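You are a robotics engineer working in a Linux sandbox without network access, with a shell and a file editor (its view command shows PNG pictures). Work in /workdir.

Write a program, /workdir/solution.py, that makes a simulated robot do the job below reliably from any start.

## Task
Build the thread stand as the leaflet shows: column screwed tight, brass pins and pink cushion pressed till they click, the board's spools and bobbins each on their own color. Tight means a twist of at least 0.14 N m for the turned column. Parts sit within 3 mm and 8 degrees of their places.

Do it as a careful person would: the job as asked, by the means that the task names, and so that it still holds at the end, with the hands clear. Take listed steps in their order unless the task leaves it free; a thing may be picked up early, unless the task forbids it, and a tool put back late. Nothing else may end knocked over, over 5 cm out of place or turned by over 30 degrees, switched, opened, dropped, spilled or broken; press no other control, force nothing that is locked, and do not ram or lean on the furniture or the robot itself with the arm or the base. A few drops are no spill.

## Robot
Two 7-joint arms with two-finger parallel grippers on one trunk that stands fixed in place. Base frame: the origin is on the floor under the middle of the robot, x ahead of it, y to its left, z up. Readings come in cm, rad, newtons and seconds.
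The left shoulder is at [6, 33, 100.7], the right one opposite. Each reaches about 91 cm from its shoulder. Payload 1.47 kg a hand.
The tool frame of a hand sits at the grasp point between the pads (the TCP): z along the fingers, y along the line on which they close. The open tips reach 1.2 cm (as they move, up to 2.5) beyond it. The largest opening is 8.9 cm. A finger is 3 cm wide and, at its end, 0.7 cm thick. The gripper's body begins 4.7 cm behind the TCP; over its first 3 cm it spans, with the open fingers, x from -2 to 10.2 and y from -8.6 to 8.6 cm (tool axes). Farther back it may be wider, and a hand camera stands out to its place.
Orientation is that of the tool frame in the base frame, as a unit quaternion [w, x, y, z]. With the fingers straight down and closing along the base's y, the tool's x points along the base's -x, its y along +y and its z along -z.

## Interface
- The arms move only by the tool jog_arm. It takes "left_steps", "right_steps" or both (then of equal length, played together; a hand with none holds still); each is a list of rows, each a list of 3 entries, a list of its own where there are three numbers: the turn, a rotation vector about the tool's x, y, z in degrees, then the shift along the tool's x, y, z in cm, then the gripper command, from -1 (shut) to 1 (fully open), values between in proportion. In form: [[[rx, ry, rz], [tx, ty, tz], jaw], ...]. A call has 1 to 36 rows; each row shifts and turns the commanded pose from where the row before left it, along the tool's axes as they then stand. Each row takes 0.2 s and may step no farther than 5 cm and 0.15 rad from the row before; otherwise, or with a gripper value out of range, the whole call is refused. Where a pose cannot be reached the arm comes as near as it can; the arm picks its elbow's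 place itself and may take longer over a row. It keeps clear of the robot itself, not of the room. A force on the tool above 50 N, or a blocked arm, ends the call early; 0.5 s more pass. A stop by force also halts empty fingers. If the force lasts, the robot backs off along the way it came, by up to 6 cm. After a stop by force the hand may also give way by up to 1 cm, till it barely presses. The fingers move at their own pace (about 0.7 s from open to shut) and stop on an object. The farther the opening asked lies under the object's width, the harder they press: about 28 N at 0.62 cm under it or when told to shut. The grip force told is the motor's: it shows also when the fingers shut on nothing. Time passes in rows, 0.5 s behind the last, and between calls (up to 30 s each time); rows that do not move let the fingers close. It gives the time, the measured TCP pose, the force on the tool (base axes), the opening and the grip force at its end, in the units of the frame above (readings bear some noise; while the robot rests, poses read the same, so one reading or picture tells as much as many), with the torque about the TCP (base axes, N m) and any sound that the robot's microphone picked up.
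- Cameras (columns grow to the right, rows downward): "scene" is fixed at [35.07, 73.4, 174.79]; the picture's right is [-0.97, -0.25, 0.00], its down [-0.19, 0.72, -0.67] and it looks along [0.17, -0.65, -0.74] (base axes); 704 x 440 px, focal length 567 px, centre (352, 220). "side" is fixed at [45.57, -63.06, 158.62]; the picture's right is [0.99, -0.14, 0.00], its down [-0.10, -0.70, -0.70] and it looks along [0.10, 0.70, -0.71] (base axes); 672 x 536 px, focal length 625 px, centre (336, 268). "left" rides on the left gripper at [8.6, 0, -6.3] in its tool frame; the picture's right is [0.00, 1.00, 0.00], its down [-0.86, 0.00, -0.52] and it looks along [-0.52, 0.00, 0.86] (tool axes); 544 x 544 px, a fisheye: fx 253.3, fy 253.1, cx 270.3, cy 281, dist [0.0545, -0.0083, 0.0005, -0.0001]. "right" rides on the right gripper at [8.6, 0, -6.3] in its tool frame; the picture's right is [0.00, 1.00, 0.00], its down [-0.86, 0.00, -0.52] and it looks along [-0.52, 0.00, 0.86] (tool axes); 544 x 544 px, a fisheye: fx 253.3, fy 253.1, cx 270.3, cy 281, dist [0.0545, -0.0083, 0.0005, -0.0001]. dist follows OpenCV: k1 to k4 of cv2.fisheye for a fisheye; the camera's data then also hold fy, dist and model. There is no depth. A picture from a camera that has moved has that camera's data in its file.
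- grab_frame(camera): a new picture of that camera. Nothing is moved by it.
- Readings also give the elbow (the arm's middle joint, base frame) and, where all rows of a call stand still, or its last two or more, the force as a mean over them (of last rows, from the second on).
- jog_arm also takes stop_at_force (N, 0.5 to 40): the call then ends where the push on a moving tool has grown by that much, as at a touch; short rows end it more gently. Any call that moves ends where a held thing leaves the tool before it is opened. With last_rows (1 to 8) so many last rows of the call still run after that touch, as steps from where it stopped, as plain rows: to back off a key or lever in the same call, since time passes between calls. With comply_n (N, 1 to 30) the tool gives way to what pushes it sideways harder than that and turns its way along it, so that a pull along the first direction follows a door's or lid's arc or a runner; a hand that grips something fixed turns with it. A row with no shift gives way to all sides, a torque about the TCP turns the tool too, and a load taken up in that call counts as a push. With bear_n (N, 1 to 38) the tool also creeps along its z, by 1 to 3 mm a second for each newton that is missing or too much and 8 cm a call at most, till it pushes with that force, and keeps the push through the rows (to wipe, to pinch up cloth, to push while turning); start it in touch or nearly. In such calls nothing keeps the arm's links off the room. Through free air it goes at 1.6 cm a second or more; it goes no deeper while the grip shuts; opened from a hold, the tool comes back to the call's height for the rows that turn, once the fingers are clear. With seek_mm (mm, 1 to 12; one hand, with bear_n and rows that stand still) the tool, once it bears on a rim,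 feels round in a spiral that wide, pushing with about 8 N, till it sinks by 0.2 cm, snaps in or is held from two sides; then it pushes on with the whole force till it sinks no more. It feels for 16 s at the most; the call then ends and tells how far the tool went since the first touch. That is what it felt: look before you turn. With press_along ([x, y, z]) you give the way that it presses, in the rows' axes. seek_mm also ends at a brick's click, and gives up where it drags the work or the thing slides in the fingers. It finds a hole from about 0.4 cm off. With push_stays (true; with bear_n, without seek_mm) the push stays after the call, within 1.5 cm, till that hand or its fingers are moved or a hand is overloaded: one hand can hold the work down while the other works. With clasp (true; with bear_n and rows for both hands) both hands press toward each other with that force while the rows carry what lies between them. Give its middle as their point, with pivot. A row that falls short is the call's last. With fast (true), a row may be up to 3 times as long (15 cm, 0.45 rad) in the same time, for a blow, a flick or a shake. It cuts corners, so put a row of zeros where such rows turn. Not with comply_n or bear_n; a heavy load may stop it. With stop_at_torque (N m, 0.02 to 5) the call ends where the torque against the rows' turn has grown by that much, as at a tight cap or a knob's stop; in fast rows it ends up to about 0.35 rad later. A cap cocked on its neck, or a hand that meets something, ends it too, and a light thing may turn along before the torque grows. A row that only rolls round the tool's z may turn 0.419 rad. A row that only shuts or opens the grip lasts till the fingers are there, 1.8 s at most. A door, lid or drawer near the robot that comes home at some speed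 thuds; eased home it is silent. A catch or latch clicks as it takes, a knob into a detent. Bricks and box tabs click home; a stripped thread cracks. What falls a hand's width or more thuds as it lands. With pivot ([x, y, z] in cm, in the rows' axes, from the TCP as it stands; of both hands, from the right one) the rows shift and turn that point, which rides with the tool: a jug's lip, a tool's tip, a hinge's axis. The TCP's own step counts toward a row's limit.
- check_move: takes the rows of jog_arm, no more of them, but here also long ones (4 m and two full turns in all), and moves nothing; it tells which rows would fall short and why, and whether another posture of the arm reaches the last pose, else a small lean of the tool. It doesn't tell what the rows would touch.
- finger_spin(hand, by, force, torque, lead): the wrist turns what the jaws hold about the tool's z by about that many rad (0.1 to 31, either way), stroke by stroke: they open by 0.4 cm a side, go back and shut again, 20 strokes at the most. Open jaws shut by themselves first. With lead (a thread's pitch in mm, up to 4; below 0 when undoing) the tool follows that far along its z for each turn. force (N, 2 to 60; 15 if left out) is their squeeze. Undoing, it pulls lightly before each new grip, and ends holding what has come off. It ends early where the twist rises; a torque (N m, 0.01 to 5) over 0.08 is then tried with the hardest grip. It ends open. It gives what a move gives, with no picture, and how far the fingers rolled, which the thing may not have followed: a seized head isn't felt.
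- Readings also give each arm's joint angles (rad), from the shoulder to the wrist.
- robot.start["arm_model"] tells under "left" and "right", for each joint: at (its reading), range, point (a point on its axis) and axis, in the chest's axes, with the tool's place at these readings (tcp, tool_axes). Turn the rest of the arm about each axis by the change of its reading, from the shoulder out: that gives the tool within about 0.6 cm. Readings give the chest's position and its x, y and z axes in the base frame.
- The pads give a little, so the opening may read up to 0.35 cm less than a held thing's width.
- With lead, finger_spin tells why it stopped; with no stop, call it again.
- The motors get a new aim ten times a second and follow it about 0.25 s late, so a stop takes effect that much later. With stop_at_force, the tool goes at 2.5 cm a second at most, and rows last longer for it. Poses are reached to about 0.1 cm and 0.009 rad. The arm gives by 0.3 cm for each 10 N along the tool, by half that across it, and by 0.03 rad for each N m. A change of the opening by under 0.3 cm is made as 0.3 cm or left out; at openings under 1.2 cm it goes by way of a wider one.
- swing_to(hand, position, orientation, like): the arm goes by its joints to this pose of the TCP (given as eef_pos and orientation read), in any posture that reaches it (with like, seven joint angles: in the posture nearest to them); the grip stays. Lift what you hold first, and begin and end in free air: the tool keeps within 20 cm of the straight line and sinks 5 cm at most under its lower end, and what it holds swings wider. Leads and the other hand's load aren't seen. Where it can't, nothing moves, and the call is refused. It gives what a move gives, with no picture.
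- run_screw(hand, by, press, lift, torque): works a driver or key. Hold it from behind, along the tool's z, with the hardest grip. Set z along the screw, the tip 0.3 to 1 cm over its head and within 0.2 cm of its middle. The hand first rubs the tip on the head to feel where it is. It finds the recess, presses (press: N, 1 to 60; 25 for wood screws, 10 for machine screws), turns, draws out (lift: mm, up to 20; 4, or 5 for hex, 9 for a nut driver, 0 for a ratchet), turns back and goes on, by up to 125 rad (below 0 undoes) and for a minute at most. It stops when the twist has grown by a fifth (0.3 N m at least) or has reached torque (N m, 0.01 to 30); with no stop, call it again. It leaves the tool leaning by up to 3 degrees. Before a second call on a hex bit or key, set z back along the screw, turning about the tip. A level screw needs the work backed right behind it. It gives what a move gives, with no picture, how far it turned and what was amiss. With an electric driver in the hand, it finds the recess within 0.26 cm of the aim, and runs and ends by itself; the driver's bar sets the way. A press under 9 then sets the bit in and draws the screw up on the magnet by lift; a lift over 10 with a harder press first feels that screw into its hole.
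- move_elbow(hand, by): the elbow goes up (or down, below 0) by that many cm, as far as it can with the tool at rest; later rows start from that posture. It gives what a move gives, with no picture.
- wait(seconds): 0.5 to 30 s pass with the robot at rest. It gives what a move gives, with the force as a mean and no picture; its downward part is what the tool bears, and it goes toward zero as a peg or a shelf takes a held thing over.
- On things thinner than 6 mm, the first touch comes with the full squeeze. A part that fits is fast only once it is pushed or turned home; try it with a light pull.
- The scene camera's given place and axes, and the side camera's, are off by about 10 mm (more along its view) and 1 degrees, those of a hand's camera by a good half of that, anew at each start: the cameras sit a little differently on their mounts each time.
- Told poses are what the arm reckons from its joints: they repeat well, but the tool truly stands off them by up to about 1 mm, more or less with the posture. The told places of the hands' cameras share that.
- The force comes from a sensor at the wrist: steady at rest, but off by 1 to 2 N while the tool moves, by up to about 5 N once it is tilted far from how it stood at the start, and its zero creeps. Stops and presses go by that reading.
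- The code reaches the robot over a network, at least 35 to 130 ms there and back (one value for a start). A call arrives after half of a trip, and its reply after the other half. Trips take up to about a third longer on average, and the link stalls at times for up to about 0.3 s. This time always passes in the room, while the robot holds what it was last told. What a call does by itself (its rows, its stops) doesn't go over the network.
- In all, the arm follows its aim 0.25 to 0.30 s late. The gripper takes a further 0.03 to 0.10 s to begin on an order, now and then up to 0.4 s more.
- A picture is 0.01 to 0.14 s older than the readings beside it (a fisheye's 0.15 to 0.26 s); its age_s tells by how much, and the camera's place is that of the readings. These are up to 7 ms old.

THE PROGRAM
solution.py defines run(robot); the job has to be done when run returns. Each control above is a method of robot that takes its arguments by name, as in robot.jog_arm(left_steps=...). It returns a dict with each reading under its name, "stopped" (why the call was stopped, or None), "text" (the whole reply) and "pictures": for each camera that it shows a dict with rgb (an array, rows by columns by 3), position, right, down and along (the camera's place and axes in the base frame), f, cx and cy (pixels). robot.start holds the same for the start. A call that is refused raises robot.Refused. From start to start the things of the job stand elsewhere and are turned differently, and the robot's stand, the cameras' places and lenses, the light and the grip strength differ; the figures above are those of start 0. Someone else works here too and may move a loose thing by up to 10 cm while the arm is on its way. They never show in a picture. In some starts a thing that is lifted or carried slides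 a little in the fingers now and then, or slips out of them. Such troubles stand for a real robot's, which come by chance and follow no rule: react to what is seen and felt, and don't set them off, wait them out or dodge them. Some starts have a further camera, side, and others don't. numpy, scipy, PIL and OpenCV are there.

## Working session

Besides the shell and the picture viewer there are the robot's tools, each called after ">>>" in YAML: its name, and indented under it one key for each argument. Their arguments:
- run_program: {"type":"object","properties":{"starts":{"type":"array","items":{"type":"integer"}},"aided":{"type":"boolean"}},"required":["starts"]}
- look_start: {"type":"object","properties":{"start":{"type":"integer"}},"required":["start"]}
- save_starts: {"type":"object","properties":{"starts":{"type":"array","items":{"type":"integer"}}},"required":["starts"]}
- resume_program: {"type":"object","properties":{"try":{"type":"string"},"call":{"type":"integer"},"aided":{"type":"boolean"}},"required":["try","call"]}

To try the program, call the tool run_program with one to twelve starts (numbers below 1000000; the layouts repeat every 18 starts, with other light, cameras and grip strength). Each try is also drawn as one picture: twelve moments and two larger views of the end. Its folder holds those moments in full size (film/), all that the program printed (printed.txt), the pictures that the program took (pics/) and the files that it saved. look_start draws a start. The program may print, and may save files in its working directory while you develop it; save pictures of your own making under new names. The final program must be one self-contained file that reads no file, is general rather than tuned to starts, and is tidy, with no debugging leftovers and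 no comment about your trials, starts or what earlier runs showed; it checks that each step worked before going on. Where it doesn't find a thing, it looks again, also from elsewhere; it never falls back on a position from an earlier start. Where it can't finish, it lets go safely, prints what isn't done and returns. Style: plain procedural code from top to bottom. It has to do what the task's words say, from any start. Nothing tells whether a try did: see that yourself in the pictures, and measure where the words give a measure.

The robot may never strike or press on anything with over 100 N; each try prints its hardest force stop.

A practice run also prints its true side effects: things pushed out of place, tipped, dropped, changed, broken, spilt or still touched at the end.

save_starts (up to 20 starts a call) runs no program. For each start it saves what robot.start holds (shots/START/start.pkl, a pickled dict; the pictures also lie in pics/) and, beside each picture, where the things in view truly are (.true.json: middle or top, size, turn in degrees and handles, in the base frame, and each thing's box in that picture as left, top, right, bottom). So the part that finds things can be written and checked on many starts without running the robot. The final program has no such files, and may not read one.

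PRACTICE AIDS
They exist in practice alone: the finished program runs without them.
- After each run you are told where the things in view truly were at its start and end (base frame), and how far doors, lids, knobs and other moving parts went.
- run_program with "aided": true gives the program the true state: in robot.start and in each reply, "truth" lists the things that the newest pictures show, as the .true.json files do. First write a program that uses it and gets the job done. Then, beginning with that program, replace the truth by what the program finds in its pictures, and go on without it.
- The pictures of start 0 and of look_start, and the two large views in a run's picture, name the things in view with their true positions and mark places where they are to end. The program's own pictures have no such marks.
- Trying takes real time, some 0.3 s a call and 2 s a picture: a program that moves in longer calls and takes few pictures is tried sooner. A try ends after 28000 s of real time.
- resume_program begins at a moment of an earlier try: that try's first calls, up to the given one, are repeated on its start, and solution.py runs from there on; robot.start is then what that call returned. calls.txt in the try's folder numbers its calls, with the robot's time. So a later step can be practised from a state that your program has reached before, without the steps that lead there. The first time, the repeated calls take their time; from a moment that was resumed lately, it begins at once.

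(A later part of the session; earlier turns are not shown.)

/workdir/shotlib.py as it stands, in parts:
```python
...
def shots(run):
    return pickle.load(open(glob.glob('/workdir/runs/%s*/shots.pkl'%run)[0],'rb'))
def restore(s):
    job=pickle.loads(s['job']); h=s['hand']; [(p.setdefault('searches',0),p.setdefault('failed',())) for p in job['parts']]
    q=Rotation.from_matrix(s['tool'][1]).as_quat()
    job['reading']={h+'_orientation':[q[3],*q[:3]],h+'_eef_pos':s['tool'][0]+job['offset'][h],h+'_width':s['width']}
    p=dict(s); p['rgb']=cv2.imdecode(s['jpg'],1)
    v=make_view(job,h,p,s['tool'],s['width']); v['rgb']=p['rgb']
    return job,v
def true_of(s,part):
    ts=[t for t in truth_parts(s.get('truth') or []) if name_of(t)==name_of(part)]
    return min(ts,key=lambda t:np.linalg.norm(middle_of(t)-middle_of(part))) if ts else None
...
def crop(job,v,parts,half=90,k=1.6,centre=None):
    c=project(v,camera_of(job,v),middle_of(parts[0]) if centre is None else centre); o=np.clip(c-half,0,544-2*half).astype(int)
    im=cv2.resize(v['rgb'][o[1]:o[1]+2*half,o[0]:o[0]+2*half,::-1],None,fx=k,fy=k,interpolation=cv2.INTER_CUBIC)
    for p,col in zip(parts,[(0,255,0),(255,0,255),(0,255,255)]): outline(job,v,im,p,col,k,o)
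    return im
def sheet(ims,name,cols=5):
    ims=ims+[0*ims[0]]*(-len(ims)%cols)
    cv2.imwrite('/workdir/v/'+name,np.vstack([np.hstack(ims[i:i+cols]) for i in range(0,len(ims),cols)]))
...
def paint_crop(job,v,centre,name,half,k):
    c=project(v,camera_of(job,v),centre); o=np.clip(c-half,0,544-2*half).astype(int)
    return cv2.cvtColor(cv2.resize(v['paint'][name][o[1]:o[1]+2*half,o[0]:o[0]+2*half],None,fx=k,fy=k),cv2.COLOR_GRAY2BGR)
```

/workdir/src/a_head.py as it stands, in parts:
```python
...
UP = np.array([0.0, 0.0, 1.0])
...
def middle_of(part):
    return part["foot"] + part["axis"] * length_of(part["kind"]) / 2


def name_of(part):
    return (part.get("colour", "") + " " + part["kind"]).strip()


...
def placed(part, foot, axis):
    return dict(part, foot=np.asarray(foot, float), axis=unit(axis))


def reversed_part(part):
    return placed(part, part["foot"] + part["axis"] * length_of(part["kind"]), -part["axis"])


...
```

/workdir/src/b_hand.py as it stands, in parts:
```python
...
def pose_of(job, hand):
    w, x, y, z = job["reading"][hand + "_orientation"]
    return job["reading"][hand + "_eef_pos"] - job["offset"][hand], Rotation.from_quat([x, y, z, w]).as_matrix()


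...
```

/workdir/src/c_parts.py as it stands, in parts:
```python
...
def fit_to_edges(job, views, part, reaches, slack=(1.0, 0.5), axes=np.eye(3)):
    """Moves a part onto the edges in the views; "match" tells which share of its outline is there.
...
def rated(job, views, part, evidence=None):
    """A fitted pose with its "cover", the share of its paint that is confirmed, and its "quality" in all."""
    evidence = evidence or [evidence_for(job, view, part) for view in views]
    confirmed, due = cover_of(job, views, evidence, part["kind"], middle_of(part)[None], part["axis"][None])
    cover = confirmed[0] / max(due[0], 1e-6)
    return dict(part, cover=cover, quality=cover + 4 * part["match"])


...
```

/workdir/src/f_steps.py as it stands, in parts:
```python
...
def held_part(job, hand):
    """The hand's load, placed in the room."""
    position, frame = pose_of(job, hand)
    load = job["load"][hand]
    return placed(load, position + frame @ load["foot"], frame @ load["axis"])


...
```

```bash
cd /workdir && cat src/f_steps.py
```

```text
# ---------------------------------------------------------------- taking and leaving

def held_part(job, hand):
    """The hand's load, placed in the room."""
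    position, frame = pose_of(job, hand)
    load = job["load"][hand]
    return placed(load, position + frame @ load["foot"], frame @ load["axis"])


def take_as_load(job, hand, part, width):
    """Notes where a part sits in the hand; the pads have centred it between them."""
    position, frame = pose_of(job, hand)
    flat = np.array([1.0, 0.0, 1.0])
    job["load"][hand] = dict(placed(part, (part["foot"] - position) @ frame * flat, part["axis"] @ frame * flat), width=width)


def reach_around(job, hand, part, position, frame, opening):
    """Brings the open fingers round a part, looking at it on the way; returns the part as seen, or None."""
    start = way_out(job, hand, position, frame, opening)
    if start is None or not give_way_to(job, hand) or not travel(job, hand, start, frame, opening):
        return None
    view = look(job, hand)
    seen = seen_again(job, [view], part)
    if seen is None:
        forget(job, part)
    if seen is None or forget_moved(job, [view], part):
        return None
    error = middle_of(seen) - middle_of(part)
    if np.linalg.norm(error) > 0.1:
        move_straight(job, hand, start + error, frame)
    if settle_at(job, hand, position + error, frame, step=0.4, stop_at_force=5):
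        if np.linalg.norm(pose_of(job, hand)[0] - position - error) > 0.3:
            move_straight(job, hand, start + error, frame, step=0.8)
            forget(job, part)
            return None
        shift(job, hand, 0.12 * UP)
    if part["kind"] == "pin" and lies_flat(part):
        shift(job, hand, -0.4 * UP, step=0.08, stop_at_force=2.5)
    return seen


def pick(job, plan):
    """Takes a part as planned and lifts it clear."""
    hand, width = plan["hand"], plan["width"]
    seen = reach_around(job, hand, plan["part"], plan["position"], plan["frame"], plan["opening"])
    if seen is None:
        return False
    set_opening(job, hand, 0)
    if abs(width_of(job, hand) - width) < 0.33:
        take_as_load(job, hand, seen, width)
        forget(job, seen)
    else:
        set_opening(job, hand, plan["opening"])
    withdraw(job, hand)
    forget(job, seen)
    return job["load"][hand] is not None


def let_go(job, hand):
    """Opens the fingers where they are and takes them away."""
    part = held_part(job, hand)
    job["load"][hand] = None
    set_opening(job, hand, width_of(job, hand) + RELEASE_PLAY + 0.1)
    remember(job, part)
    withdraw(job, hand)
    return part


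def has_slid(job, hand):
    """Looks at how the load sits in the fingers, and notes it if that has changed."""
    views, part, frame = [look(job, hand)], held_part(job, hand), pose_of(job, hand)[1]
    evidence = [evidence_for(job, views[0], part)]
    kept = rated(job, views, fit_to_edges(job, views, part, (2, 1.5), ((0.08, 0.03, 0.08), 0.015), frame), evidence)
    tilts = (0, -0.25, 0.25) if part["kind"] == "column" else (0,)
    grip, best = pose_of(job, hand)[0] + frame[:, 2], kept
    for x, z, tilt in itertools.product((-1.4, -0.7, 0, 0.7, 1.4), (0, 0.7, 1.4), tilts):
        spin = turn(tilt * frame[:, 1])
        guess = placed(part, grip + spin @ (part["foot"] - grip) + frame @ (x, 0, z), spin @ part["axis"])
        fit = fit_to_edges(job, views, guess, (5, 4, 3, 2, 1.5), ((0.4, 0.03, 0.4), (0.15, 0.01, 0.15)), frame)
        best = max(best, rated(job, views, fit, evidence), key=lambda pose: pose["quality"])
    if best["quality"] < kept["quality"] + 0.35 or np.linalg.norm(best["foot"] - part["foot"]) < 0.25:
        return False
    take_as_load(job, hand, best, job["load"][hand]["width"])
    return True


def hover(job, hand, goal, heights):
    """Carries the load to one of these heights over its goal; returns the tool pose that has it at the goal, or None."""
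    for height in heights:
        for position, frame in leaving_poses(job, hand, goal, height)[:4]:
            arrived = travel(job, hand, position + height * UP, frame)
            if job["load"][hand] is None:
                return None
            if arrived:
                return position, frame
    return None


def set_down(job, hand, goals):
    """Puts the load on the board at the first of these poses that can be reached."""
    for goal in goals:
        pose = job["load"][hand] and hover(job, hand, goal, (1.5 + SAG, 2.0))
        if pose is not None:
            shift(job, hand, (pose[0][2] - pose_of(job, hand)[0][2] - 0.7) * UP, step=0.2, stop_at_force=2.5)
        if job["load"][hand] is None:
            return
        if pose is not None:
            part = placed(let_go(job, hand), goal["foot"], goal["axis"])
            seen = seen_again(job, [look(job, hand)], part, (0.4, 0.4, 0.04))
            forget(job, part) if seen is None else remember(job, seen)
            return


def put_aside(job, hand):
    """Frees the hand of its load, on a free spot of the board if it can, else right under it."""
    if job["load"][hand] is not None:
        part = held_part(job, hand)
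        withdraw(job, hand)
        set_down(job, hand, resting_places(job, part, [UP]) + resting_places(job, part, resting_axes(part["kind"])))
    if job["load"][hand] is not None:
        shift(job, hand, -20 * UP, step=0.3, stop_at_force=2.5)
    if job["load"][hand] is not None:
        forget(job, let_go(job, hand))


# ---------------------------------------------------------------- fitting

def ease(job, hand, unloaded):
    """Gives way to what pushes the tool sideways; returns the step taken."""
    push = (steady_force(job, hand) - unloaded) * (1, 1, 0)
    step = unit(push) * min(0.014 * np.linalg.norm(push), 0.2) * (np.linalg.norm(push) > 2.5)
    if step.any():
        shift(job, hand, step)
    return step


def tap(job, hand, start, frame, lowest):
    """Lowers the load from a point till it touches, at most to the lowest height; returns where the tool ends."""
    position = pose_of(job, hand)[0]
    points = np.array([np.r_[position[:2], max(position[2], start[2])], start, start])
    if not jog(job, hand, rows_through(job, hand, points, [frame] * 3)):
        shift(job, hand, (lowest - start[2]) * UP, step=0.15, stop_at_force=2.5)
    return pose_of(job, hand)[0]


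def feel_length(job, hand, home, frame, seat):
    """Touches the base with a pin, beside its hole, to learn how far it stands out of the fingers.

    Returns the corrected tool position for the pin on its seat, or None.
    """
    level = home[2] + seat["entry"]
    start = np.r_[home[:2] + (0.9, 0), pose_of(job, hand)[0][2]]
    longer = tap(job, hand, start, frame, level - 1.8)[2] - level
    load = job["load"][hand]
    if load is None or longer < -1.6:
        return None
    load["foot"] = load["foot"] - longer * load["axis"]
    return home + longer * UP


def feel_in(job, hand, home, frame, seat):
    """Taps round the seat, each time where the hole most likely is, till the load sinks in.

    home is where the tool should be with the load on its seat. The load's place is less sure along
    the pads than across them.
    """
    steps = np.arange(-1, 1.01, 0.025)
    grid = np.stack(np.meshgrid(steps, steps, indexing="ij"), axis=-1)
    across, along = grid @ frame[:2, 1], grid @ np.cross(frame[:, 1], UP)[:2]
    belief = sum(share / (a * b) * np.exp(-0.5 * ((along / a) ** 2 + (across / b) ** 2))
                 for share, a, b in ((0.65, 0.1, 0.1), (0.27, 0.35, 0.12), (0.08, 0.3, 0.25)))
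    touches, start = [seat["entry"]], max(pose_of(job, hand)[0][2] - home[2], seat["entry"] + 0.3)
    for _ in range(60):
        level = sorted(touches)[(len(touches) - 1) // 2]
        chance = ndimage.gaussian_filter(belief, 0.7 * seat["play"] / 0.025)
        aim = grid[np.unravel_index(chance.argmax(), chance.shape)]
        end = tap(job, hand, home + (*aim, start), frame, home[2] + level - seat["sink"] - 0.25) - home
        if job["load"][hand] is None or end[2] < level - seat["sink"]:
            return job["load"][hand] is not None
        touches.append(end[2])
        start = max(level, end[2]) + 0.3
        for spot, share in ((end[:2], 0.9), (aim, 0.3)):
            belief *= 1 - share / (1 + np.exp((np.linalg.norm(grid - spot, axis=-1) - seat["play"]) / 0.02))
    return False


def slide_down(job, hand, height, unloaded):
    """Lowers a load that is on its peg till the tool is at this height or the load rests; returns what is left."""
    for _ in range(3):
        ease(job, hand, unloaded)
        before = pose_of(job, hand)[0][2]
        if before - height < 0.1 or job["load"][hand] is None:
            break
        if not shift(job, hand, (height - before) * UP, step=0.25, stop_at_force=4):
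            break
        if pose_of(job, hand)[0][2] - height < 0.45:
            break
    return pose_of(job, hand)[0][2] - height


def press(job, hand, force, way, unloaded):
    """Presses straight down, harder step by step, till it clicks or this force or way is reached."""
    start = pose_of(job, hand)[0]
    for _ in range(16):
        push, gone = force_on(job, hand) - unloaded, start - pose_of(job, hand)[0]
        if "snap" in job["heard"] or push[2] > force or gone[2] > way:
            break
        aside = (0.02 * push + 0.5 * gone) * (1, 1, 0)
        if shift(job, hand, aside - np.clip(0.05 * (force - push[2]), 0.12, 0.35) * UP, step=0.15, rest=3):
            break
    for _ in range(8):
        push = force_on(job, hand) - unloaded
        if push[2] < 3:
            break
        shift(job, hand, push * (0.014, 0.014, 0.035), rest=3)


def line_up(job, hand, seat):
    """Carries the load over its seat; returns the tool pose that has it on the seat and the gap to leave, or None.

    A pin mirrors its surroundings, so its hold is not judged by eye.
    """
    for looks_left in (2, 1, 0):
        for gap in seat["gaps"]:
            goal = placed(job["load"][hand], seat["foot"] + gap * UP, UP)
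            pose = hover(job, hand, goal, seat["entry"] - gap + np.array([1.2 + SAG, 0.9]))
            if pose is not None or job["load"][hand] is None:
                break
        if pose is None:
            return None
        if goal["kind"] == "pin" or not looks_left or not has_slid(job, hand):
            return None if job["load"][hand] is None else (pose[0] - gap * UP, pose[1], gap)


def is_upside_down(job, hand, home):
    """Whether a pin that was taken up lying has gone all the way in without a click, as its round end does."""
    load = job["load"][hand]
    crosswise = load["kind"] == "pin" and abs(load["axis"][2]) < 0.8
    return crosswise and "snap" not in job["heard"] and pose_of(job, hand)[0][2] < home[2] + 0.2


def seat_part(job, hand, seat):
    """Brings the load onto its seat, lets it go there and looks whether it stays."""
    for other in job["parts"]:
        if not other["seated"]:
            other.pop("seat", None)
    part = job["parts"][job["load"][hand]["id"]]
    part["seat"] = seat
    lined_up = line_up(job, hand, seat)
    if lined_up is None:
        return
    home, frame, gap = lined_up
    unloaded, job["heard"] = force_on(job, hand), ""
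    if part["kind"] == "pin":
        home = feel_length(job, hand, home, frame, seat)
    if home is None or not feel_in(job, hand, home, frame, seat):
        return
    if part["kind"] in PUSH_FITS:
        ease(job, hand, unloaded)
        press(job, hand, 15 if part["kind"] == "pin" else 22, pose_of(job, hand)[0][2] - home[2] + 0.6, unloaded)
        part["clicked"] = "snap" in job["heard"]
    else:
        slide_down(job, hand, home[2] + (gap if gap > seat["proud"] else gap - 0.3), unloaded)
    ease(job, hand, unloaded)
    if job["load"][hand] is None:
        return
    if is_upside_down(job, hand, home):
        job["load"][hand], part["foot_known"] = reversed_part(job["load"][hand]), True
        return
    let_go(job, hand)
    if part["clicked"]:
        note_seated(job, part)
    elif not found_on_seat(job, [look(job, hand)], part):
        views = views_from(job, hand, base_poses(job, hand)[:3])
        if not (views and found_on_seat(job, views, part)):
            forget(job, part)


def stroke_plans(job, column):
    """Ways to turn the standing column stroke by stroke: hand, first tool pose and the stroke's angle."""
    band = KINDS["column"]["bands"][0]
    feet, axes, firmness = holds_for("column", band)
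    steep = axes[:, 2] < -0.95
    positions, frames = poses_around(column, feet[steep], axes[steep])
    scores = rate_poses(job, column, positions, frames, band[2], band[2] + 1.3, 4.5)
    scores = scores + (firmness[steep] - np.abs(feet[steep, 0] + 6 * axes[steep, 0]))[:, None]
    plans = []
    for count in (12, 8, 5, 3):
        worst = np.min([np.roll(scores, i, axis=2) for i in range(count + 1)], axis=0) + 0.15 * count
        for flat in np.argsort(-worst, axis=None)[:3]:
            side, hold, first = np.unravel_index(flat, worst.shape)
            if np.isfinite(worst[side, hold, first]):
                plans.append((worst[side, hold, first], HANDS[side], positions[hold, first], frames[hold, first], count * np.pi / 12))
    return [plan[1:] for plan in sorted(plans, key=lambda plan: -plan[0])]


def turn_about(job, hand, centre, pose, start, end, step, **options):
    """Turns the tool clockwise round an upright axis, from one angle past a pose to another."""
    angles = np.linspace(start, end, 1 + int(np.ceil(abs(end - start) / step)))[1:]
    spins = turn(-angles[:, None] * UP)
    positions = centre + spins @ (pose[0] - centre) - 0.1 * angles[:, None] / (2 * np.pi) * UP
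    return jog(job, hand, rows_through(job, hand, positions, spins @ pose[1]), **options)


def twist_on(job, hand, centre):
    """The torque on the tool round an upright axis, in N m."""
    arm = (pose_of(job, hand)[0] - centre) / 100
    return job["reading"][hand + "_wrist_torque"][2] + np.cross(arm, job["reading"][hand + "_force"])[2]


def twist_home(job, hand, centre, idle):
    """Turns on by small steps till the twist, read at rest, is high enough; returns that twist."""
    for _ in range(10):
        turn_about(job, hand, centre, pose_of(job, hand), 0, 0.03, 0.015)
        jog(job, hand, still_rows(job, hand, 2))
        twist = twist_on(job, hand, centre) - idle
        if twist >= TIGHT:
            break
    return twist


def screw_tight(job, column):
    """Turns the column down its thread till it is tight."""
    width = KINDS["column"]["bands"][0][2]
    for hand, position, frame, stroke in stroke_plans(job, column)[:4]:
        seen = reach_around(job, hand, column, position, frame, width + 1.3)
        if seen is not None or not column["seated"]:
            break
    else:
        return False
    if seen is None:
        return False
    centre, pose = middle_of(seen), pose_of(job, hand)
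    unloaded, idle = steady_force(job, hand), twist_on(job, hand, centre)
    turned, twist, stopped = 0, 0, None
    while turned < 10 * np.pi and twist < TIGHT:
        set_opening(job, hand, 0 if stopped else width - 0.3)
        if abs(width_of(job, hand) - width) > 0.33:
            break
        step = ease(job, hand, unloaded)
        centre, pose = centre + step, (pose[0] + step, pose[1])
        if stopped:
            twist, stopped = twist_home(job, hand, centre, idle), None
        else:
            stopped = turn_about(job, hand, centre, pose, 0, stroke, 0.12, stop_at_torque=0.15)
        angle = stroke / 2 - Rotation.from_matrix(pose_of(job, hand)[1] @ pose[1].T @ turn(stroke / 2 * UP)).as_rotvec()[2]
        turned += max(angle, 0.5)
        set_opening(job, hand, width + 1.3)
        turn_about(job, hand, centre, pose, angle, 0, 0.14)
    set_opening(job, hand, width + 1.3)
    withdraw(job, hand)
    refit_base(job, hand)
    print(f"The column is screwed in with {twist:.2f} N m.")
    return twist >= TIGHT


def click_home(job, part):
    """Presses on a seated push fit with the finger tips till it clicks, or is felt to be all the way down."""
    top = part["seat"]["foot"] + length_of(part["kind"]) * UP
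    hands = sorted(HANDS, key=lambda hand: np.linalg.norm(pose_of(job, hand)[0] - top))
    job["heard"] = ""
    touching = touch(job, hands, top + 2 * part["seat"]["proud"] * UP, 1.5)
    if touching is None:
        return False
    hand, unloaded = touching
    press(job, hand, 37, 2.5, unloaded)
    down = tip_height(job, hand) < top[2] + 0.25
    shift(job, hand, 2.5 * UP)
    return "snap" in job["heard"] or down


# ---------------------------------------------------------------- the steps

def seat_of(job, part):
    """Where a part is to end; the pins fill the holes from the back."""
    colour = part.get("colour")
    if part["kind"] == "pin":
        colour = COLOURS[::-1][sum(p["kind"] == "pin" and p["done"] for p in job["parts"])]
    seat = SEATS[part["kind"]]
    place = (*HOLES.get(colour, (0, 0)), seat["height"])
    return dict(seat, place=place, foot=on_base(job, place))


def next_plan(job, kind):
    """The plan for the part of this kind that should go next: of those that can go straight, the hardest."""
    loose = [part for part in other_parts(job) if part["kind"] == kind and not part["seated"]]
    plans = list(filter(None, (best_of(plans_for(job, part, seat_of(job, part))) for part in loose)))
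    straight = [plan for plan in plans if plan["seat"] and plan["score"] > GOOD_PLAN and kind != "pin"]
    return min(straight, key=lambda plan: plan["score"], default=best_of(plans))


def move_next(job, kind):
    """Takes a part of this kind to its seat, or to a place that allows a better grip."""
    unknown = len(missing(job))
    for _ in range(6):
        plan = next_plan(job, kind)
        if plan is None:
            break
        hand, part = plan["hand"], job["parts"][plan["part"]["id"]]
        if pick(job, plan):
            part.update(searches=0, failed=())
            seat_part(job, hand, plan["seat"]) if plan["seat"] else set_down(job, hand, [plan["goal"]])
            put_aside(job, hand)
            return
        part["failed"] += (plan["frame"],)
        if len(missing(job)) > unknown:
            return
    for part in other_parts(job):
        if part["kind"] == kind and not part["seated"]:
            forget(job, part)


def finish_part(job, part):
    """Screws or presses home a seated part, if it needs that."""
    if part["kind"] == "column":
        part["done"] = screw_tight(job, part)
    else:
        part["done"] = part["kind"] not in PUSH_FITS or part["clicked"] or click_home(job, part)
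    if part["done"]:
        part["foot"] = on_base(job, part["seat"]["place"])
    else:
        forget(job, part)


def do_step(job, kind):
    """Fits all parts of a kind; tells whether that worked."""
    parts = [part for part in job["parts"] if part["kind"] == kind]
    for count in range(1, len(parts) + 1):
        for _ in range(9):
            at_hand = sum("foot" in part for part in parts) >= count
            if not at_hand or any(part["searches"] < 2 for part in missing(job)):
                search(job)
            if sum(part["seated"] for part in parts) < count:
                move_next(job, kind)
            for part in parts:
                if part["seated"] and not part["done"]:
                    finish_part(job, part)
            if sum(part["done"] for part in parts) >= count:
                break
            if any(part["searches"] > 5 for part in parts):
                return False
        else:
            return False
    return True


def new_job(robot):
    start = robot.start
    kinds = [("cushion", ()), ("spool", COLOURS), ("bobbin", COLOURS), ("column", ()), ("collar", ())] + 4 * [("pin", ())]
    parts = [dict(kind=kind, seated=False, clicked=False, done=False, searches=0, failed=(), **extra)
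             for kind, colours in kinds for extra in [dict(colour=colour) for colour in colours] or [{}]]
    return dict(robot=robot, reading=start, heard="", parts=[dict(part, id=i) for i, part in enumerate(parts)],
                shoulder={hand: np.add(start["arm_model"][hand]["point"][0], start["chest position"]) for hand in HANDS},
                jaw=dict.fromkeys(HANDS, 1.0), load=dict.fromkeys(HANDS),
                mount={hand: np.zeros(6) for hand in HANDS}, offset={hand: np.zeros(3) for hand in HANDS})


def build(job):
    views = []
    for hand in HANDS:
        near = get_bearings(job, hand) or get_bearings(job, hand)
        if near is None:
            return
        views += near + views_from(job, hand, board_poses(job, hand))
    find_missing(job, views)
    for kind in SEATS:
        if not do_step(job, kind):
            return


def run(robot):
    job = new_job(robot)
    try:
        build(job)
    except robot.Refused as refusal:
        print("The robot refused a move:", refusal)
    for hand in HANDS:
        put_aside(job, hand)
        park(job, hand)
    left = [name_of(part) for part in job["parts"] if not part["done"]]
    print("Not done: " + ", ".join(left) + "." if left else "The thread stand is built.")
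```

```bash
cd /workdir && cat src/x_debug.py src/x_truth.py lg.py shotlib.py; wc -l runs/023_start*/log.txt
```

```text
# ======================================================== DEV ONLY
import time as _time, pickle as _pickle, traceback as _tb
np.set_printoptions(precision=2, suppress=True, linewidth=200)
_LOG=open('log.txt','w'); _D=[0]; _J={}; _N=[0]; _SHOTS=[]; _T0=_time.time()
def log(*a):
    j=_J.get('job'); print('%4d %6.1f'%(_N[0],j['reading']['time'] if j else 0),' '*_D[0],*a,file=_LOG,flush=True)
def _short(v):
    j=_J.get('job')
    if isinstance(v,dict) and 'robot' in v: return ''
    if isinstance(v,dict) and 'score' in v: return 'plan(%s %s %.1f w%.2f+%.1f slant %d lean %d roll %d %s)'%(v['hand'],name_of(v['part']),v['score'],v['width'],v['opening']-v['width'],np.degrees(np.arctan2(v['part']['axis']@v['frame'][:,0],-v['part']['axis']@v['frame'][:,2])),angle_between(v['frame'][:,2],-UP),np.degrees(coordinates(j,v['hand'],v['position'],v['frame'])[5]),'final' if v['seat'] else 'RELAY')
    if isinstance(v,dict) and 'kind' in v: return name_of(v)+(' %s %s'%(in_stand(j,middle_of(v)),v['axis']) if 'foot' in v else '')+(' m%.2f c%.2f'%(v['match'],v.get('cover',9)) if 'match' in v else '')
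    if isinstance(v,dict): return '{}'
    if isinstance(v,(list,tuple)): return '[%d]'%len(v)+(_short(v[0]) if len(v) and isinstance(v[0],dict) and 'score' in v[0] else '')
    if isinstance(v,np.ndarray): return str(v) if v.size<7 else ''
    if isinstance(v,float): return '%.2f'%v
    return str(v)
def _trace(name,enter=True,only_fail=False):
    f=globals()[name]
    def g(*a,**k):
        if enter: log('>',name,*[_short(x) for x in a])
        _D[0]+=1; _J.setdefault('stack',[]).append(name)
        try: r=f(*a,**k)
        finally: _D[0]-=1; _J['stack'].pop()
        if not only_fail or r is None or r is False: log('<',name,*([] if enter else [_short(x) for x in a]),'=',_short(r))
        return r
    globals()[name]=g
class _Robot:
    def __init__(s,r): s.r=r; s.start=r.start; s.Refused=r.Refused
    def __getattr__(s,n):
        def f(**k):
            _N[0]+=1; r=getattr(s.r,n)(**k)
            if n=='grab_frame':
                j=_J['job']; h=k['camera']; _J['truth']=r.get('truth')
                p=dict(r['pictures'][h]); p['jpg']=cv2.imencode('.jpg',p.pop('rgb'),[cv2.IMWRITE_JPEG_QUALITY,97,cv2.IMWRITE_JPEG_SAMPLING_FACTOR,cv2.IMWRITE_JPEG_SAMPLING_FACTOR_444])[1]
                p.update(hand=h,n=_N[0],stack=list(_J['stack']),tool=pose_of(j,h),width=width_of(j,h),truth=r.get('truth'),job=_pickle.dumps({a:b for a,b in j.items() if a not in('robot','reading')})); _SHOTS.append(p)
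            elif n!='check_move':
                h=k.get('hand') or ('left' if 'left_steps' in k else 'right'); st=_J['stack'][-1] if _J['stack'] else ''
                if r.get('heard') or (r['stopped'] and st not in('tap',)) or st in('press','slide_down','twist_home','touch'):
                    log('  .',st,np.array(r[h+'_eef_pos']),'F',np.array(r[h+'_force']),'T',np.array(r[h+'_wrist_torque']),'w',r[h+'_width'],r[h+'_gripper_force'],r.get('heard',''),(r['stopped'] or '').split(': ')[-1][:60])
                if 'short' in r['text']: log('  SHORT',[l for l in r['text'].split('\n') if 'short' in l])
            return r
        return f
def _true_error(part):
    ts=[t for t in truth_parts(_J.get('truth') or []) if name_of(t)==name_of(part)]
    if not ts: return ''
    t=min(ts,key=lambda t:np.linalg.norm(middle_of(t)-middle_of(part)))
    return 'true-est %s tilt %.0f'%(middle_of(t)-middle_of(part),angle_between(t['axis'],UP))
_new_job=new_job
def new_job(robot):
    _J['stack']=[]; _J['job']=_new_job(_Robot(robot)); return _J['job']
_tap=tap
def tap(job,hand,start,frame,depth):
    _J['stack'].append('tap'); r=_tap(job,hand,start,frame,depth); _J['stack'].pop()
    log('tap aim',start-_J['home'],'end',r-_J['home'],'F',np.array(job['reading'][hand+'_force'])-_J['f0'],'' if job['reading']['stopped'] else 'free'); return r
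_feel=feel_in
def feel_in(job,hand,home,frame,seat):
    _J['home']=home; _J['f0']=force_on(job,hand); log('lean %d'%angle_between(frame[:,2],-UP),'x',frame[:,0]); return _feel(job,hand,home,frame,seat)
_fl=feel_length
def feel_length(job,hand,home,frame,seat):
    _J['home']=home; _J['f0']=force_on(job,hand); r=_fl(job,hand,home,frame,seat); log('longer',None if r is None else (r-home)[2]); return r
_check=has_slid
def has_slid(job,hand):
    a=held_part(job,hand); r=_check(job,hand)
    b=held_part(job,hand); log('hold',job['load'][hand]['foot'],job['load'][hand]['axis'],'SLID %s %.1f'%(middle_of(b)-middle_of(a),angle_between(a['axis'],b['axis'])) if r else '',_true_error(b)); return r
_fos=found_on_seat
def found_on_seat(job,views,part):
    r=_fos(job,views,part); log('on seat',name_of(part),len(views),r,_true_error(placed(part,part['seat']['foot'],UP))); return r
_gb=get_bearings
def get_bearings(job,hand):
    r=_gb(job,hand); log('bearings',hand,job.get('base'),job['mount'][hand],job['offset'][hand]); return r
for _n in 'unwind search look_closer pick seat_part set_down screw_tight press feel_in slide_down touch click_home twist_home has_slid let_go'.split(): _trace(_n)
for _n in 'locate next_plan refit_base do_step'.split(): _trace(_n,False)
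for _n in 'travel way_out hover reach_around'.split(): _trace(_n,False,True)
_sa=seen_again
def seen_again(job,views,part,*a,**k):
    r=_sa(job,views,part,*a,**k)
    if r is None or _J['stack'][-1]!='forget_moved': log('seen_again',_short(part),'->',None if r is None else '%s m%.2f c%.2f %s'%(middle_of(r)-middle_of(part),r['match'],r['cover'],_true_error(r)))
    return r
_fm=forget_moved
def forget_moved(*a):
    _J['stack'].append('forget_moved'); r=_fm(*a); _J['stack'].pop(); return r
_fr=follow_route
def follow_route(job,hand,*a):
    r=_fr(job,hand,*a); J=np.array(job['reading'][hand+'_joint angles'])
    if abs(J[4])>1.3 or abs(J[2])>1.7 or J[5]<-.2: log('joints',hand,J,'loaded' if job['load'][hand] else '')
    return r
_run=run
def run(robot):
    try: _run(robot)
    except Exception: log(_tb.format_exc()); print('CRASH',_tb.format_exc()[-400:])
    log('end; real %.0f s'%(_time.time()-_T0)); _pickle.dump(_SHOTS,open('shots.pkl','wb'))

def truth_parts(things):
    parts=[]
    for t in things:
        n=t['name']; kind=[k for k in ('collar','column','cushion','pin','spool','bobbin') if k in n]
        if not kind or 'base' in n: continue
        kind=kind[0]; a=np.radians(t['yaw']-90); b=np.radians(t['tilt'])
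        axis=np.array([np.sin(b)*np.cos(a),np.sin(b)*np.sin(a),np.cos(b)])
        p=dict(kind=kind,axis=axis,foot=np.array(t['centre'])-axis*t['size'][2]/2,id=len(parts))
        if kind in('spool','bobbin'): p['colour']=n.split()[0]
        parts.append(p)
    return parts
def truth_job(robot,start,things):
    parts=truth_parts(things)
    pins=[p for p in parts if p['kind']=='pin']
    top=max(pins,key=lambda p:p['foot'][1])['foot']
    job=dict(robot=robot,reading=start,jaw={h:1 for h in HANDS},load={h:None for h in HANDS},parts=parts)
    job['shoulder']={h:np.array(start['arm_model'][h]['point'][0])+start['chest position'] for h in HANDS}
    job['stand']=dict(origin=np.array([top[0]+5.8,top[1]+12.5,88.9]),axes=np.eye(3))
    return job
# compact log view: lg.py RUN [from] [to]   (call numbers)
import sys,glob,re
run=sys.argv[1]; a=int(sys.argv[2]) if len(sys.argv)>2 else 0; b=int(sys.argv[3]) if len(sys.argv)>3 else 99999
taps=[]; hov=0; last=''
for l in open(glob.glob('/workdir/runs/%s/log.txt'%run)[0]):
    m=re.match(r'\s*(\d+)\s+([\d.]+)\s+(.*)',l)
    if not m: print(l.rstrip()[:150]); continue
    n,t,s=int(m[1]),m[2],re.sub(r'\s+',' ',m[3]).replace('[ ','[')
    if not a<=n<=b: continue
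    if s.startswith('tap aim'): taps.append(re.search(r'end (\[.*?\])',s)[1]); continue
    if s.startswith('< feel_in'): print(n,'taps',len(taps),taps[-1:] and taps[-1],s[9:]); taps=[]; continue
    if s.startswith('< hover'): hov+=1; continue
    if hov: print('  hover None x',hov); hov=0
    if re.match(r'> (has_slid|feel_in|slide_down|let_go|seat_part|press|twist_home|touch)|< (has_slid|let_go|press|pick = True|seat_part = True|refit|do_step|next_plan.*plan\()|lean |\. (twist_home|slide_down|touch)',s) and 'left the' not in s: continue
    if s.startswith('. press') and 'snap' not in s and 'left the' not in s: continue
    if s.startswith('< locate') and n<90 and 'None' not in s: continue
    print(n,s[:150])
import pickle,sys,glob,os,time
import numpy as np, cv2
np.set_printoptions(precision=2,suppress=True,linewidth=200)
for f in 'a_head b_hand c_look c_parts d_plan e_survey f_steps x_truth'.split(): exec(open('/workdir/src/%s.py'%f).read())
def shots(run):
    return pickle.load(open(glob.glob('/workdir/runs/%s*/shots.pkl'%run)[0],'rb'))
def restore(s):
    job=pickle.loads(s['job']); h=s['hand']; [(p.setdefault('searches',0),p.setdefault('failed',())) for p in job['parts']]
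    q=Rotation.from_matrix(s['tool'][1]).as_quat()
    job['reading']={h+'_orientation':[q[3],*q[:3]],h+'_eef_pos':s['tool'][0]+job['offset'][h],h+'_width':s['width']}
    p=dict(s); p['rgb']=cv2.imdecode(s['jpg'],1)
    v=make_view(job,h,p,s['tool'],s['width']); v['rgb']=p['rgb']
    return job,v
def true_of(s,part):
    ts=[t for t in truth_parts(s.get('truth') or []) if name_of(t)==name_of(part)]
    return min(ts,key=lambda t:np.linalg.norm(middle_of(t)-middle_of(part))) if ts else None
def outline(job,v,im,part,col=(0,255,0),k=1,o=(0,0)):
    cam=camera_of(job,v); fr=frame_along(part['axis'])
    pts,_=outline_of(part['kind'],(cam[0]-part['foot'])@fr)
    for x,y in project(v,cam,part['foot']+pts@fr.T): cv2.circle(im,(int((x+.5-o[0])*k),int((y+.5-o[1])*k)),1,col,-1)
def crop(job,v,parts,half=90,k=1.6,centre=None):
    c=project(v,camera_of(job,v),middle_of(parts[0]) if centre is None else centre); o=np.clip(c-half,0,544-2*half).astype(int)
    im=cv2.resize(v['rgb'][o[1]:o[1]+2*half,o[0]:o[0]+2*half,::-1],None,fx=k,fy=k,interpolation=cv2.INTER_CUBIC)
    for p,col in zip(parts,[(0,255,0),(255,0,255),(0,255,255)]): outline(job,v,im,p,col,k,o)
    return im
def sheet(ims,name,cols=5):
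    ims=ims+[0*ims[0]]*(-len(ims)%cols)
    cv2.imwrite('/workdir/v/'+name,np.vstack([np.hstack(ims[i:i+cols]) for i in range(0,len(ims),cols)]))
def views_in(S,a,b):
    """views of the shots with call numbers a..b, made with the job of the last one"""
    L=[s for s in S if a<=s['n']<=b]; job,_=restore(L[-1]); V=[]; T=[]
    for s in L:
        p=dict(s); p['rgb']=cv2.imdecode(s['jpg'],1); v=make_view(job,s['hand'],p,s['tool'],s['width']); v['rgb']=p['rgb']; V.append(v)
        for t in truth_parts(s.get('truth') or []):
            if not any(name_of(u)==name_of(t) and np.linalg.norm(middle_of(u)-middle_of(t))<.5 for u in T): T.append(t)
    return job,V,T
def paint_crop(job,v,centre,name,half,k):
    c=project(v,camera_of(job,v),centre); o=np.clip(c-half,0,544-2*half).astype(int)
    return cv2.cvtColor(cv2.resize(v['paint'][name][o[1]:o[1]+2*half,o[0]:o[0]+2*half],None,fx=k,fy=k),cv2.COLOR_GRAY2BGR)
   475 runs/023_start0/log.txt
   437 runs/023_start1/log.txt
   431 runs/023_start2/log.txt
   427 runs/023_start3/log.txt
   420 runs/023_start4/log.txt
   403 runs/023_start5/log.txt
  2593 total
```

```bash
cd /workdir && grep -n "yellow bobbin" runs/023_start5/log.txt | cut -c1-170 | tail -12; for s in 0 1 2 3 4 5; do echo == $s $(tail -1 runs/023_start$s/log.txt); grep -E "unwind|joints|RELAY|False|left the tool|SLID|> search" runs/023_start$s/log.txt | grep -v has_slid | sed 's/  */ /g' | cut -c1-140 | head -14; done
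```

```text
14:  71  100.0  < locate  [18] yellow bobbin = yellow bobbin [-11.62  18.15  -1.9 ] [-1.    0.09  0.  ] m0.43 c0.84
27:  82  143.0  > look_closer  [21] yellow bobbin [-11.62  18.15  -1.9 ] [-1.    0.09  0.  ] m0.43 c0.84
28:  92  163.9   < locate  [24] yellow bobbin [-11.62  18.15  -1.9 ] [-1.    0.09  0.  ] m0.43 c0.84 = yellow bobbin [-11.65  18.16  -1.9 ] [-0.99  0.13 -0.  ] m0.43 c0.9
323: 447  828.6   < next_plan  bobbin = plan(left yellow bobbin 2.7 w2.00+1.3 slant -29 lean 60 roll 7 final)
324: 447  828.6   > pick  plan(left yellow bobbin 2.7 w2.00+1.3 slant -29 lean 60 roll 7 final)
326: 450  833.5     seen_again yellow bobbin [-11.65  18.16  -1.9 ] [-0.99  0.13 -0.  ] -> [-0.08  0.01 -0.  ] m0.56 c0.82 true-est [-0.01  0.05 -0.13] tilt 90
329: 453  838.1    < hover  left yellow bobbin [-4.17 -4.03  4.6 ] [0. 0. 1.] m0.56 c0.82 [4.9 3.3] = None
349: 474  872.8    < let_go = yellow bobbin [-4.31 -4.38  4.37] [ 0. -0.  1.] m0.75 c-0.08
350: 475  872.8    on seat yellow bobbin 1 True true-est [-0.5  -1.16 -0.03] tilt 0
== 0 930 1542.0 end; real 2143 s
 182 361.3 joints right [-1.25 -0.31 1.75 1.95 0.43 0.77 1.51] 
 313 597.3 . travel [64.85 12.48 93.24] F [-0.2 0.2 -0.2] T [-0.03 -0.03 -0.03] w 0.0 20.7 the held thing left the tool; the commanded pose 
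 313 599.9 < travel right [ 62.77 -5.74 101.83] = False
 313 599.9 > search 
 330 621.4 on seat green spool 3 False true-est [ 4.9 19.07 -2.38] tilt 90
 332 627.4 joints left [-1.86 -0.51 2.08 1.8 0.63 0.77 1.41] 
 332 627.4 > unwind left
 335 633.8 < unwind = None
 367 695.7 < pick = False
 367 695.7 > search 
 385 716.0 joints left [-2.13 -0.58 2.14 1.61 0.5 1.24 -0.08] 
 385 716.0 > unwind left
 387 720.3 joints left [-2.37 0.77 2.39 2. -0.5 1.74 0.78] 
 388 724.3 < unwind = None
== 1 533 960.8 end; real 1802 s
 71 99.7 < next_plan column = plan(right column 3.2 w2.55+1.3 slant -90 lean 1 roll -31 RELAY)
 71 99.7 > pick plan(right column 3.2 w2.55+1.3 slant -90 lean 1 roll -31 RELAY)
 167 304.4 joints right [-1.75 0.24 2.06 2.45 -1.16 0.07 0.93] 
 167 304.4 > unwind right
 169 308.7 joints right [-2.54 1.48 2.36 2.46 -0.61 1.21 0.56] 
 170 314.9 < unwind = None
 340 621.9 on seat red spool 1 False true-est [ 0.05 -0.11 -0. ] tilt 0
 349 637.0 < next_plan spool = plan(left green spool 3.8 w3.15+1.3 slant -44 lean 45 roll 3 RELAY)
 349 637.0 > pick plan(left green spool 3.8 w3.15+1.3 slant -44 lean 45 roll 3 RELAY)
 384 711.1 joints right [-2.59 0.66 2.49 2.02 -0.39 1.67 0.43] 
 384 711.1 > unwind right
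 386 713.2 joints right [-2.59 0.66 2.48 2.02 -0.39 1.67 0.44] 
 387 717.0 < unwind = None
 470 854.9 hold [0.32 0. 2.43] [-0.04 0. -1. ] SLID [0.22 0.09 0.2 ] 1.9 true-est [-0.06 -0.09 -0.16] tilt 0
== 2 609 1057.0 end; real 1739 s
 73 103.9 < next_plan column = plan(right column 3.2 w2.55+1.3 slant -90 lean 1 roll -14 RELAY)
 73 103.9 > pick plan(right column 3.2 w2.55+1.3 slant -90 lean 1 roll -14 RELAY)
 367 692.1 < travel left [51.74 -8.4 90.92] 3.30 = False
 367 692.1 < pick = False
 367 692.1 < travel left [51.37 -8.4 90.98] 3.30 = False
 367 692.1 < pick = False
 367 692.1 < travel left [65.25 -7.35 92.48] 3.30 = False
 367 692.1 < pick = False
 367 692.1 < travel left [65.42 -7.38 91.9 ] 3.30 = False
 367 692.1 < pick = False
 367 692.1 < travel left [65.36 -7.49 91.9 ] 3.30 = False
 367 692.1 < pick = False
 367 692.1 < travel left [65.47 -7.34 91.9 ] 3.30 = False
 367 692.1 < pick = False
== 3 576 1089.7 end; real 1767 s
 115 214.8 < travel right [ 63.91 -0.99 101.51] 3.85 = False
 115 214.8 < travel right [ 63.91 -0.99 101.51] 3.85 = False
 115 214.8 < travel right [ 63.91 -0.99 101.51] 3.85 = False
 373 711.6 < next_plan spool = plan(left green spool 4.0 w3.15+1.3 slant 59 lean 29 roll -85 RELAY)
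 373 711.6 > pick plan(left green spool 4.0 w3.15+1.3 slant 59 lean 29 roll -85 RELAY)
 382 729.3 joints left [-0.34 0.12 0.18 2.25 1.58 0.76 -2.21] loaded
 424 814.1 on seat green bobbin 1 False true-est [ 0.1 -0.02 -0.1 ] tilt 0
 432 833.5 joints right [-1.49 -0.63 1.77 1.73 0.79 0.97 1.33] 
 461 885.2 < pick = False
 461 885.2 > search 
 479 908.3 joints right [-2.05 -0.71 2.13 1.49 0.62 1.28 1.59] 
 479 908.3 > unwind right
 482 915.7 < unwind = None
 530 1009.1 joints right [ 0.34 0.18 0.18 2.18 0.06 -0.27 -0.08] loaded
== 4 539 991.4 end; real 1644 s
 80 140.5 < next_plan column = plan(right column 3.1 w2.92+1.3 slant -90 lean 15 roll 64 RELAY)
 80 140.5 > pick plan(right column 3.1 w2.92+1.3 slant -90 lean 15 roll 64 RELAY)
 118 220.0 < travel right [ 64.03 -0.9 101.36] 3.85 = False
 118 220.0 < travel right [ 64.03 -0.9 101.36] 3.85 = False
 118 220.0 < travel right [ 64.03 -0.9 101.36] 3.85 = False
 320 599.8 joints right [-2.51 0.71 2.45 2.02 -0.43 1.69 0.48] 
 320 599.8 > unwind right
 322 601.9 joints right [-2.51 0.7 2.44 2.02 -0.43 1.69 0.48] 
 323 606.1 < unwind = None
 397 750.5 on seat green bobbin 1 False true-est [ 0.03 -0.11 0.05] tilt 0
 481 895.2 on seat collar 1 False true-est [0.06 0.01 0.05] tilt 0
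== 5 523 959.3 end; real 1642 s
 361 676.0 joints left [ 1.59 0.27 -1.75 2.14 0.31 1.06 -0.31] 
 449 833.5 joints left [ 1.04 -0.6 -0.89 2.9 -2.53 0.57 2.26] 
 456 844.7 hold [-1.15 0. 3.5 ] [-0.54 0. -0.84] SLID [ 0.25 0.92 -0.3 ] 2.3 true-est [-0.22 -0.9 0.21] tilt 0
```

```bash
cd /workdir && sed -n 322,352p runs/023_start5/log.txt | sed 's/  */ /g' | cut -c1-190
```

```text
 447 828.6 < seat_part = None
 447 828.6 < next_plan bobbin = plan(left yellow bobbin 2.7 w2.00+1.3 slant -29 lean 60 roll 7 final)
 447 828.6 > pick plan(left yellow bobbin 2.7 w2.00+1.3 slant -29 lean 60 roll 7 final)
 449 833.5 joints left [ 1.04 -0.6 -0.89 2.9 -2.53 0.57 2.26] 
 450 833.5 seen_again yellow bobbin [-11.65 18.16 -1.9 ] [-0.99 0.13 -0. ] -> [-0.08 0.01 -0. ] m0.56 c0.82 true-est [-0.01 0.05 -0.13] tilt 90
 453 838.1 < pick = True
 453 838.1 > seat_part left {}
 453 838.1 < hover left yellow bobbin [-4.17 -4.03 4.6 ] [0. 0. 1.] m0.56 c0.82 [4.9 3.3] = None
 455 844.7 > has_slid left
 456 844.7 hold [-1.15 0. 3.5 ] [-0.54 0. -0.84] SLID [ 0.25 0.92 -0.3 ] 2.3 true-est [-0.22 -0.9 0.21] tilt 0
 456 844.7 < has_slid = True
 458 847.3 > has_slid left
 459 847.3 hold [-1.15 0. 3.5 ] [-0.54 0. -0.84] true-est [-0.37 -0.89 0.22] tilt 2
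 459 847.3 < has_slid = False
 459 847.3 > feel_in left [53.81 -2.67 95.27] {}
 459 847.3 lean 32 x [-0.32 -0.78 -0.54]
 461 853.8 tap aim [0. 0. 4.95] end [ 0. -0.1 2.11] F [ 0.11 -0.11 0.67] 
 463 857.0 tap aim [0.02 0.1 2.7 ] end [0.02 0.04 2.11] F [ 0.21 -0.01 0.67] 
 465 859.6 tap aim [0.1 0.25 2.41] end [0.12 0.28 2.12] F [0.11 0.09 0.77] 
 467 862.4 tap aim [-0.17 -0.07 2.42] end [-0.16 -0.07 2.09] F [0.11 0.09 0.87] 
 469 866.3 tap aim [-0.12 -0.37 2.41] end [-0.16 -0.36 1.07] F [0.41 0.09 0.17] free
 469 866.3 < feel_in = True
 469 866.3 > slide_down left 94.97 [-0.41 -0.49 1.33]
 470 866.3 . slide_down [53.65 -3.02 96.34] F [-0.1 -0.3 1.3] T [-0.07 0. 0.02] w 1.89 28.4 
 471 867.5 . slide_down [53.67 -3.02 95.04] F [-0.3 -0.7 3.5] T [-0.03 -0.03 0. ] w 1.89 28.4 
 471 869.3 < slide_down = 0.07
 472 870.5 > let_go left
 474 872.8 < let_go = yellow bobbin [-4.31 -4.38 4.37] [ 0. -0. 1.] m0.75 c-0.08
 475 872.8 on seat yellow bobbin 1 True true-est [-0.5 -1.16 -0.03] tilt 0
 475 872.8 < seat_part = None
 475 872.8 < do_step bobbin = True
```

```bash
cd /workdir && cat > t1.py <<'E'
from shotlib import *
S=shots('023_start5')
ims=[]
for s in S:
    if s['n'] in (456,459,475):
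        job,v=restore(s)
        h=s['hand']
        if job['load'][h]: part=held_part(job,h)
        else:
            part=[p for p in job['parts'] if name_of(p)=='yellow bobbin'][0]; part=placed(part,part['seat']['foot'],UP)
        t=true_of(s,part)
        ims.append(crop(job,v,[part,t],half=110,k=2))
        ims.append(paint_crop(job,v,middle_of(part),'yellow',110,2))
        if job['load'][h]:
            frame=pose_of(job,h)[1]
            print(s['n'],[ (round(r['match'],2),round(r['cover'],2)) for r in [rated(job,[v],fit_to_edges(job,[v],q,(2,1.5),((0.08,0.03,0.08),0.015),frame)) for q in (part,placed(part,t['foot'] if t['axis'][2]>0 else reversed_part(t)['foot'],UP))]])
        else:
            print([ (round(r['match'],2),round(r['cover'],2)) for r in [rated(job,[v],fit_to_edges(job,[v],q,(4,3,2,1.5),((0.1,0.1,0.4),0.03))) for q in (part,placed(part,t['foot'] if t['axis'][2]>0 else reversed_part(t)['foot'],UP))]])
sheet([ims[i] for i in (0,2,4,1,3,5)],'a.png',3)
E
OMP_NUM_THREADS=1 python t1.py
```

```text
456 [(np.float64(0.66), np.float64(-0.13)), (np.float64(0.43), np.float64(-0.06))]
459 [(np.float64(0.73), np.float64(-0.64)), (np.float64(0.51), np.float64(-0.67))]
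[(np.float64(0.36), np.float64(0.2)), (np.float64(0.56), np.float64(0.15))]
```

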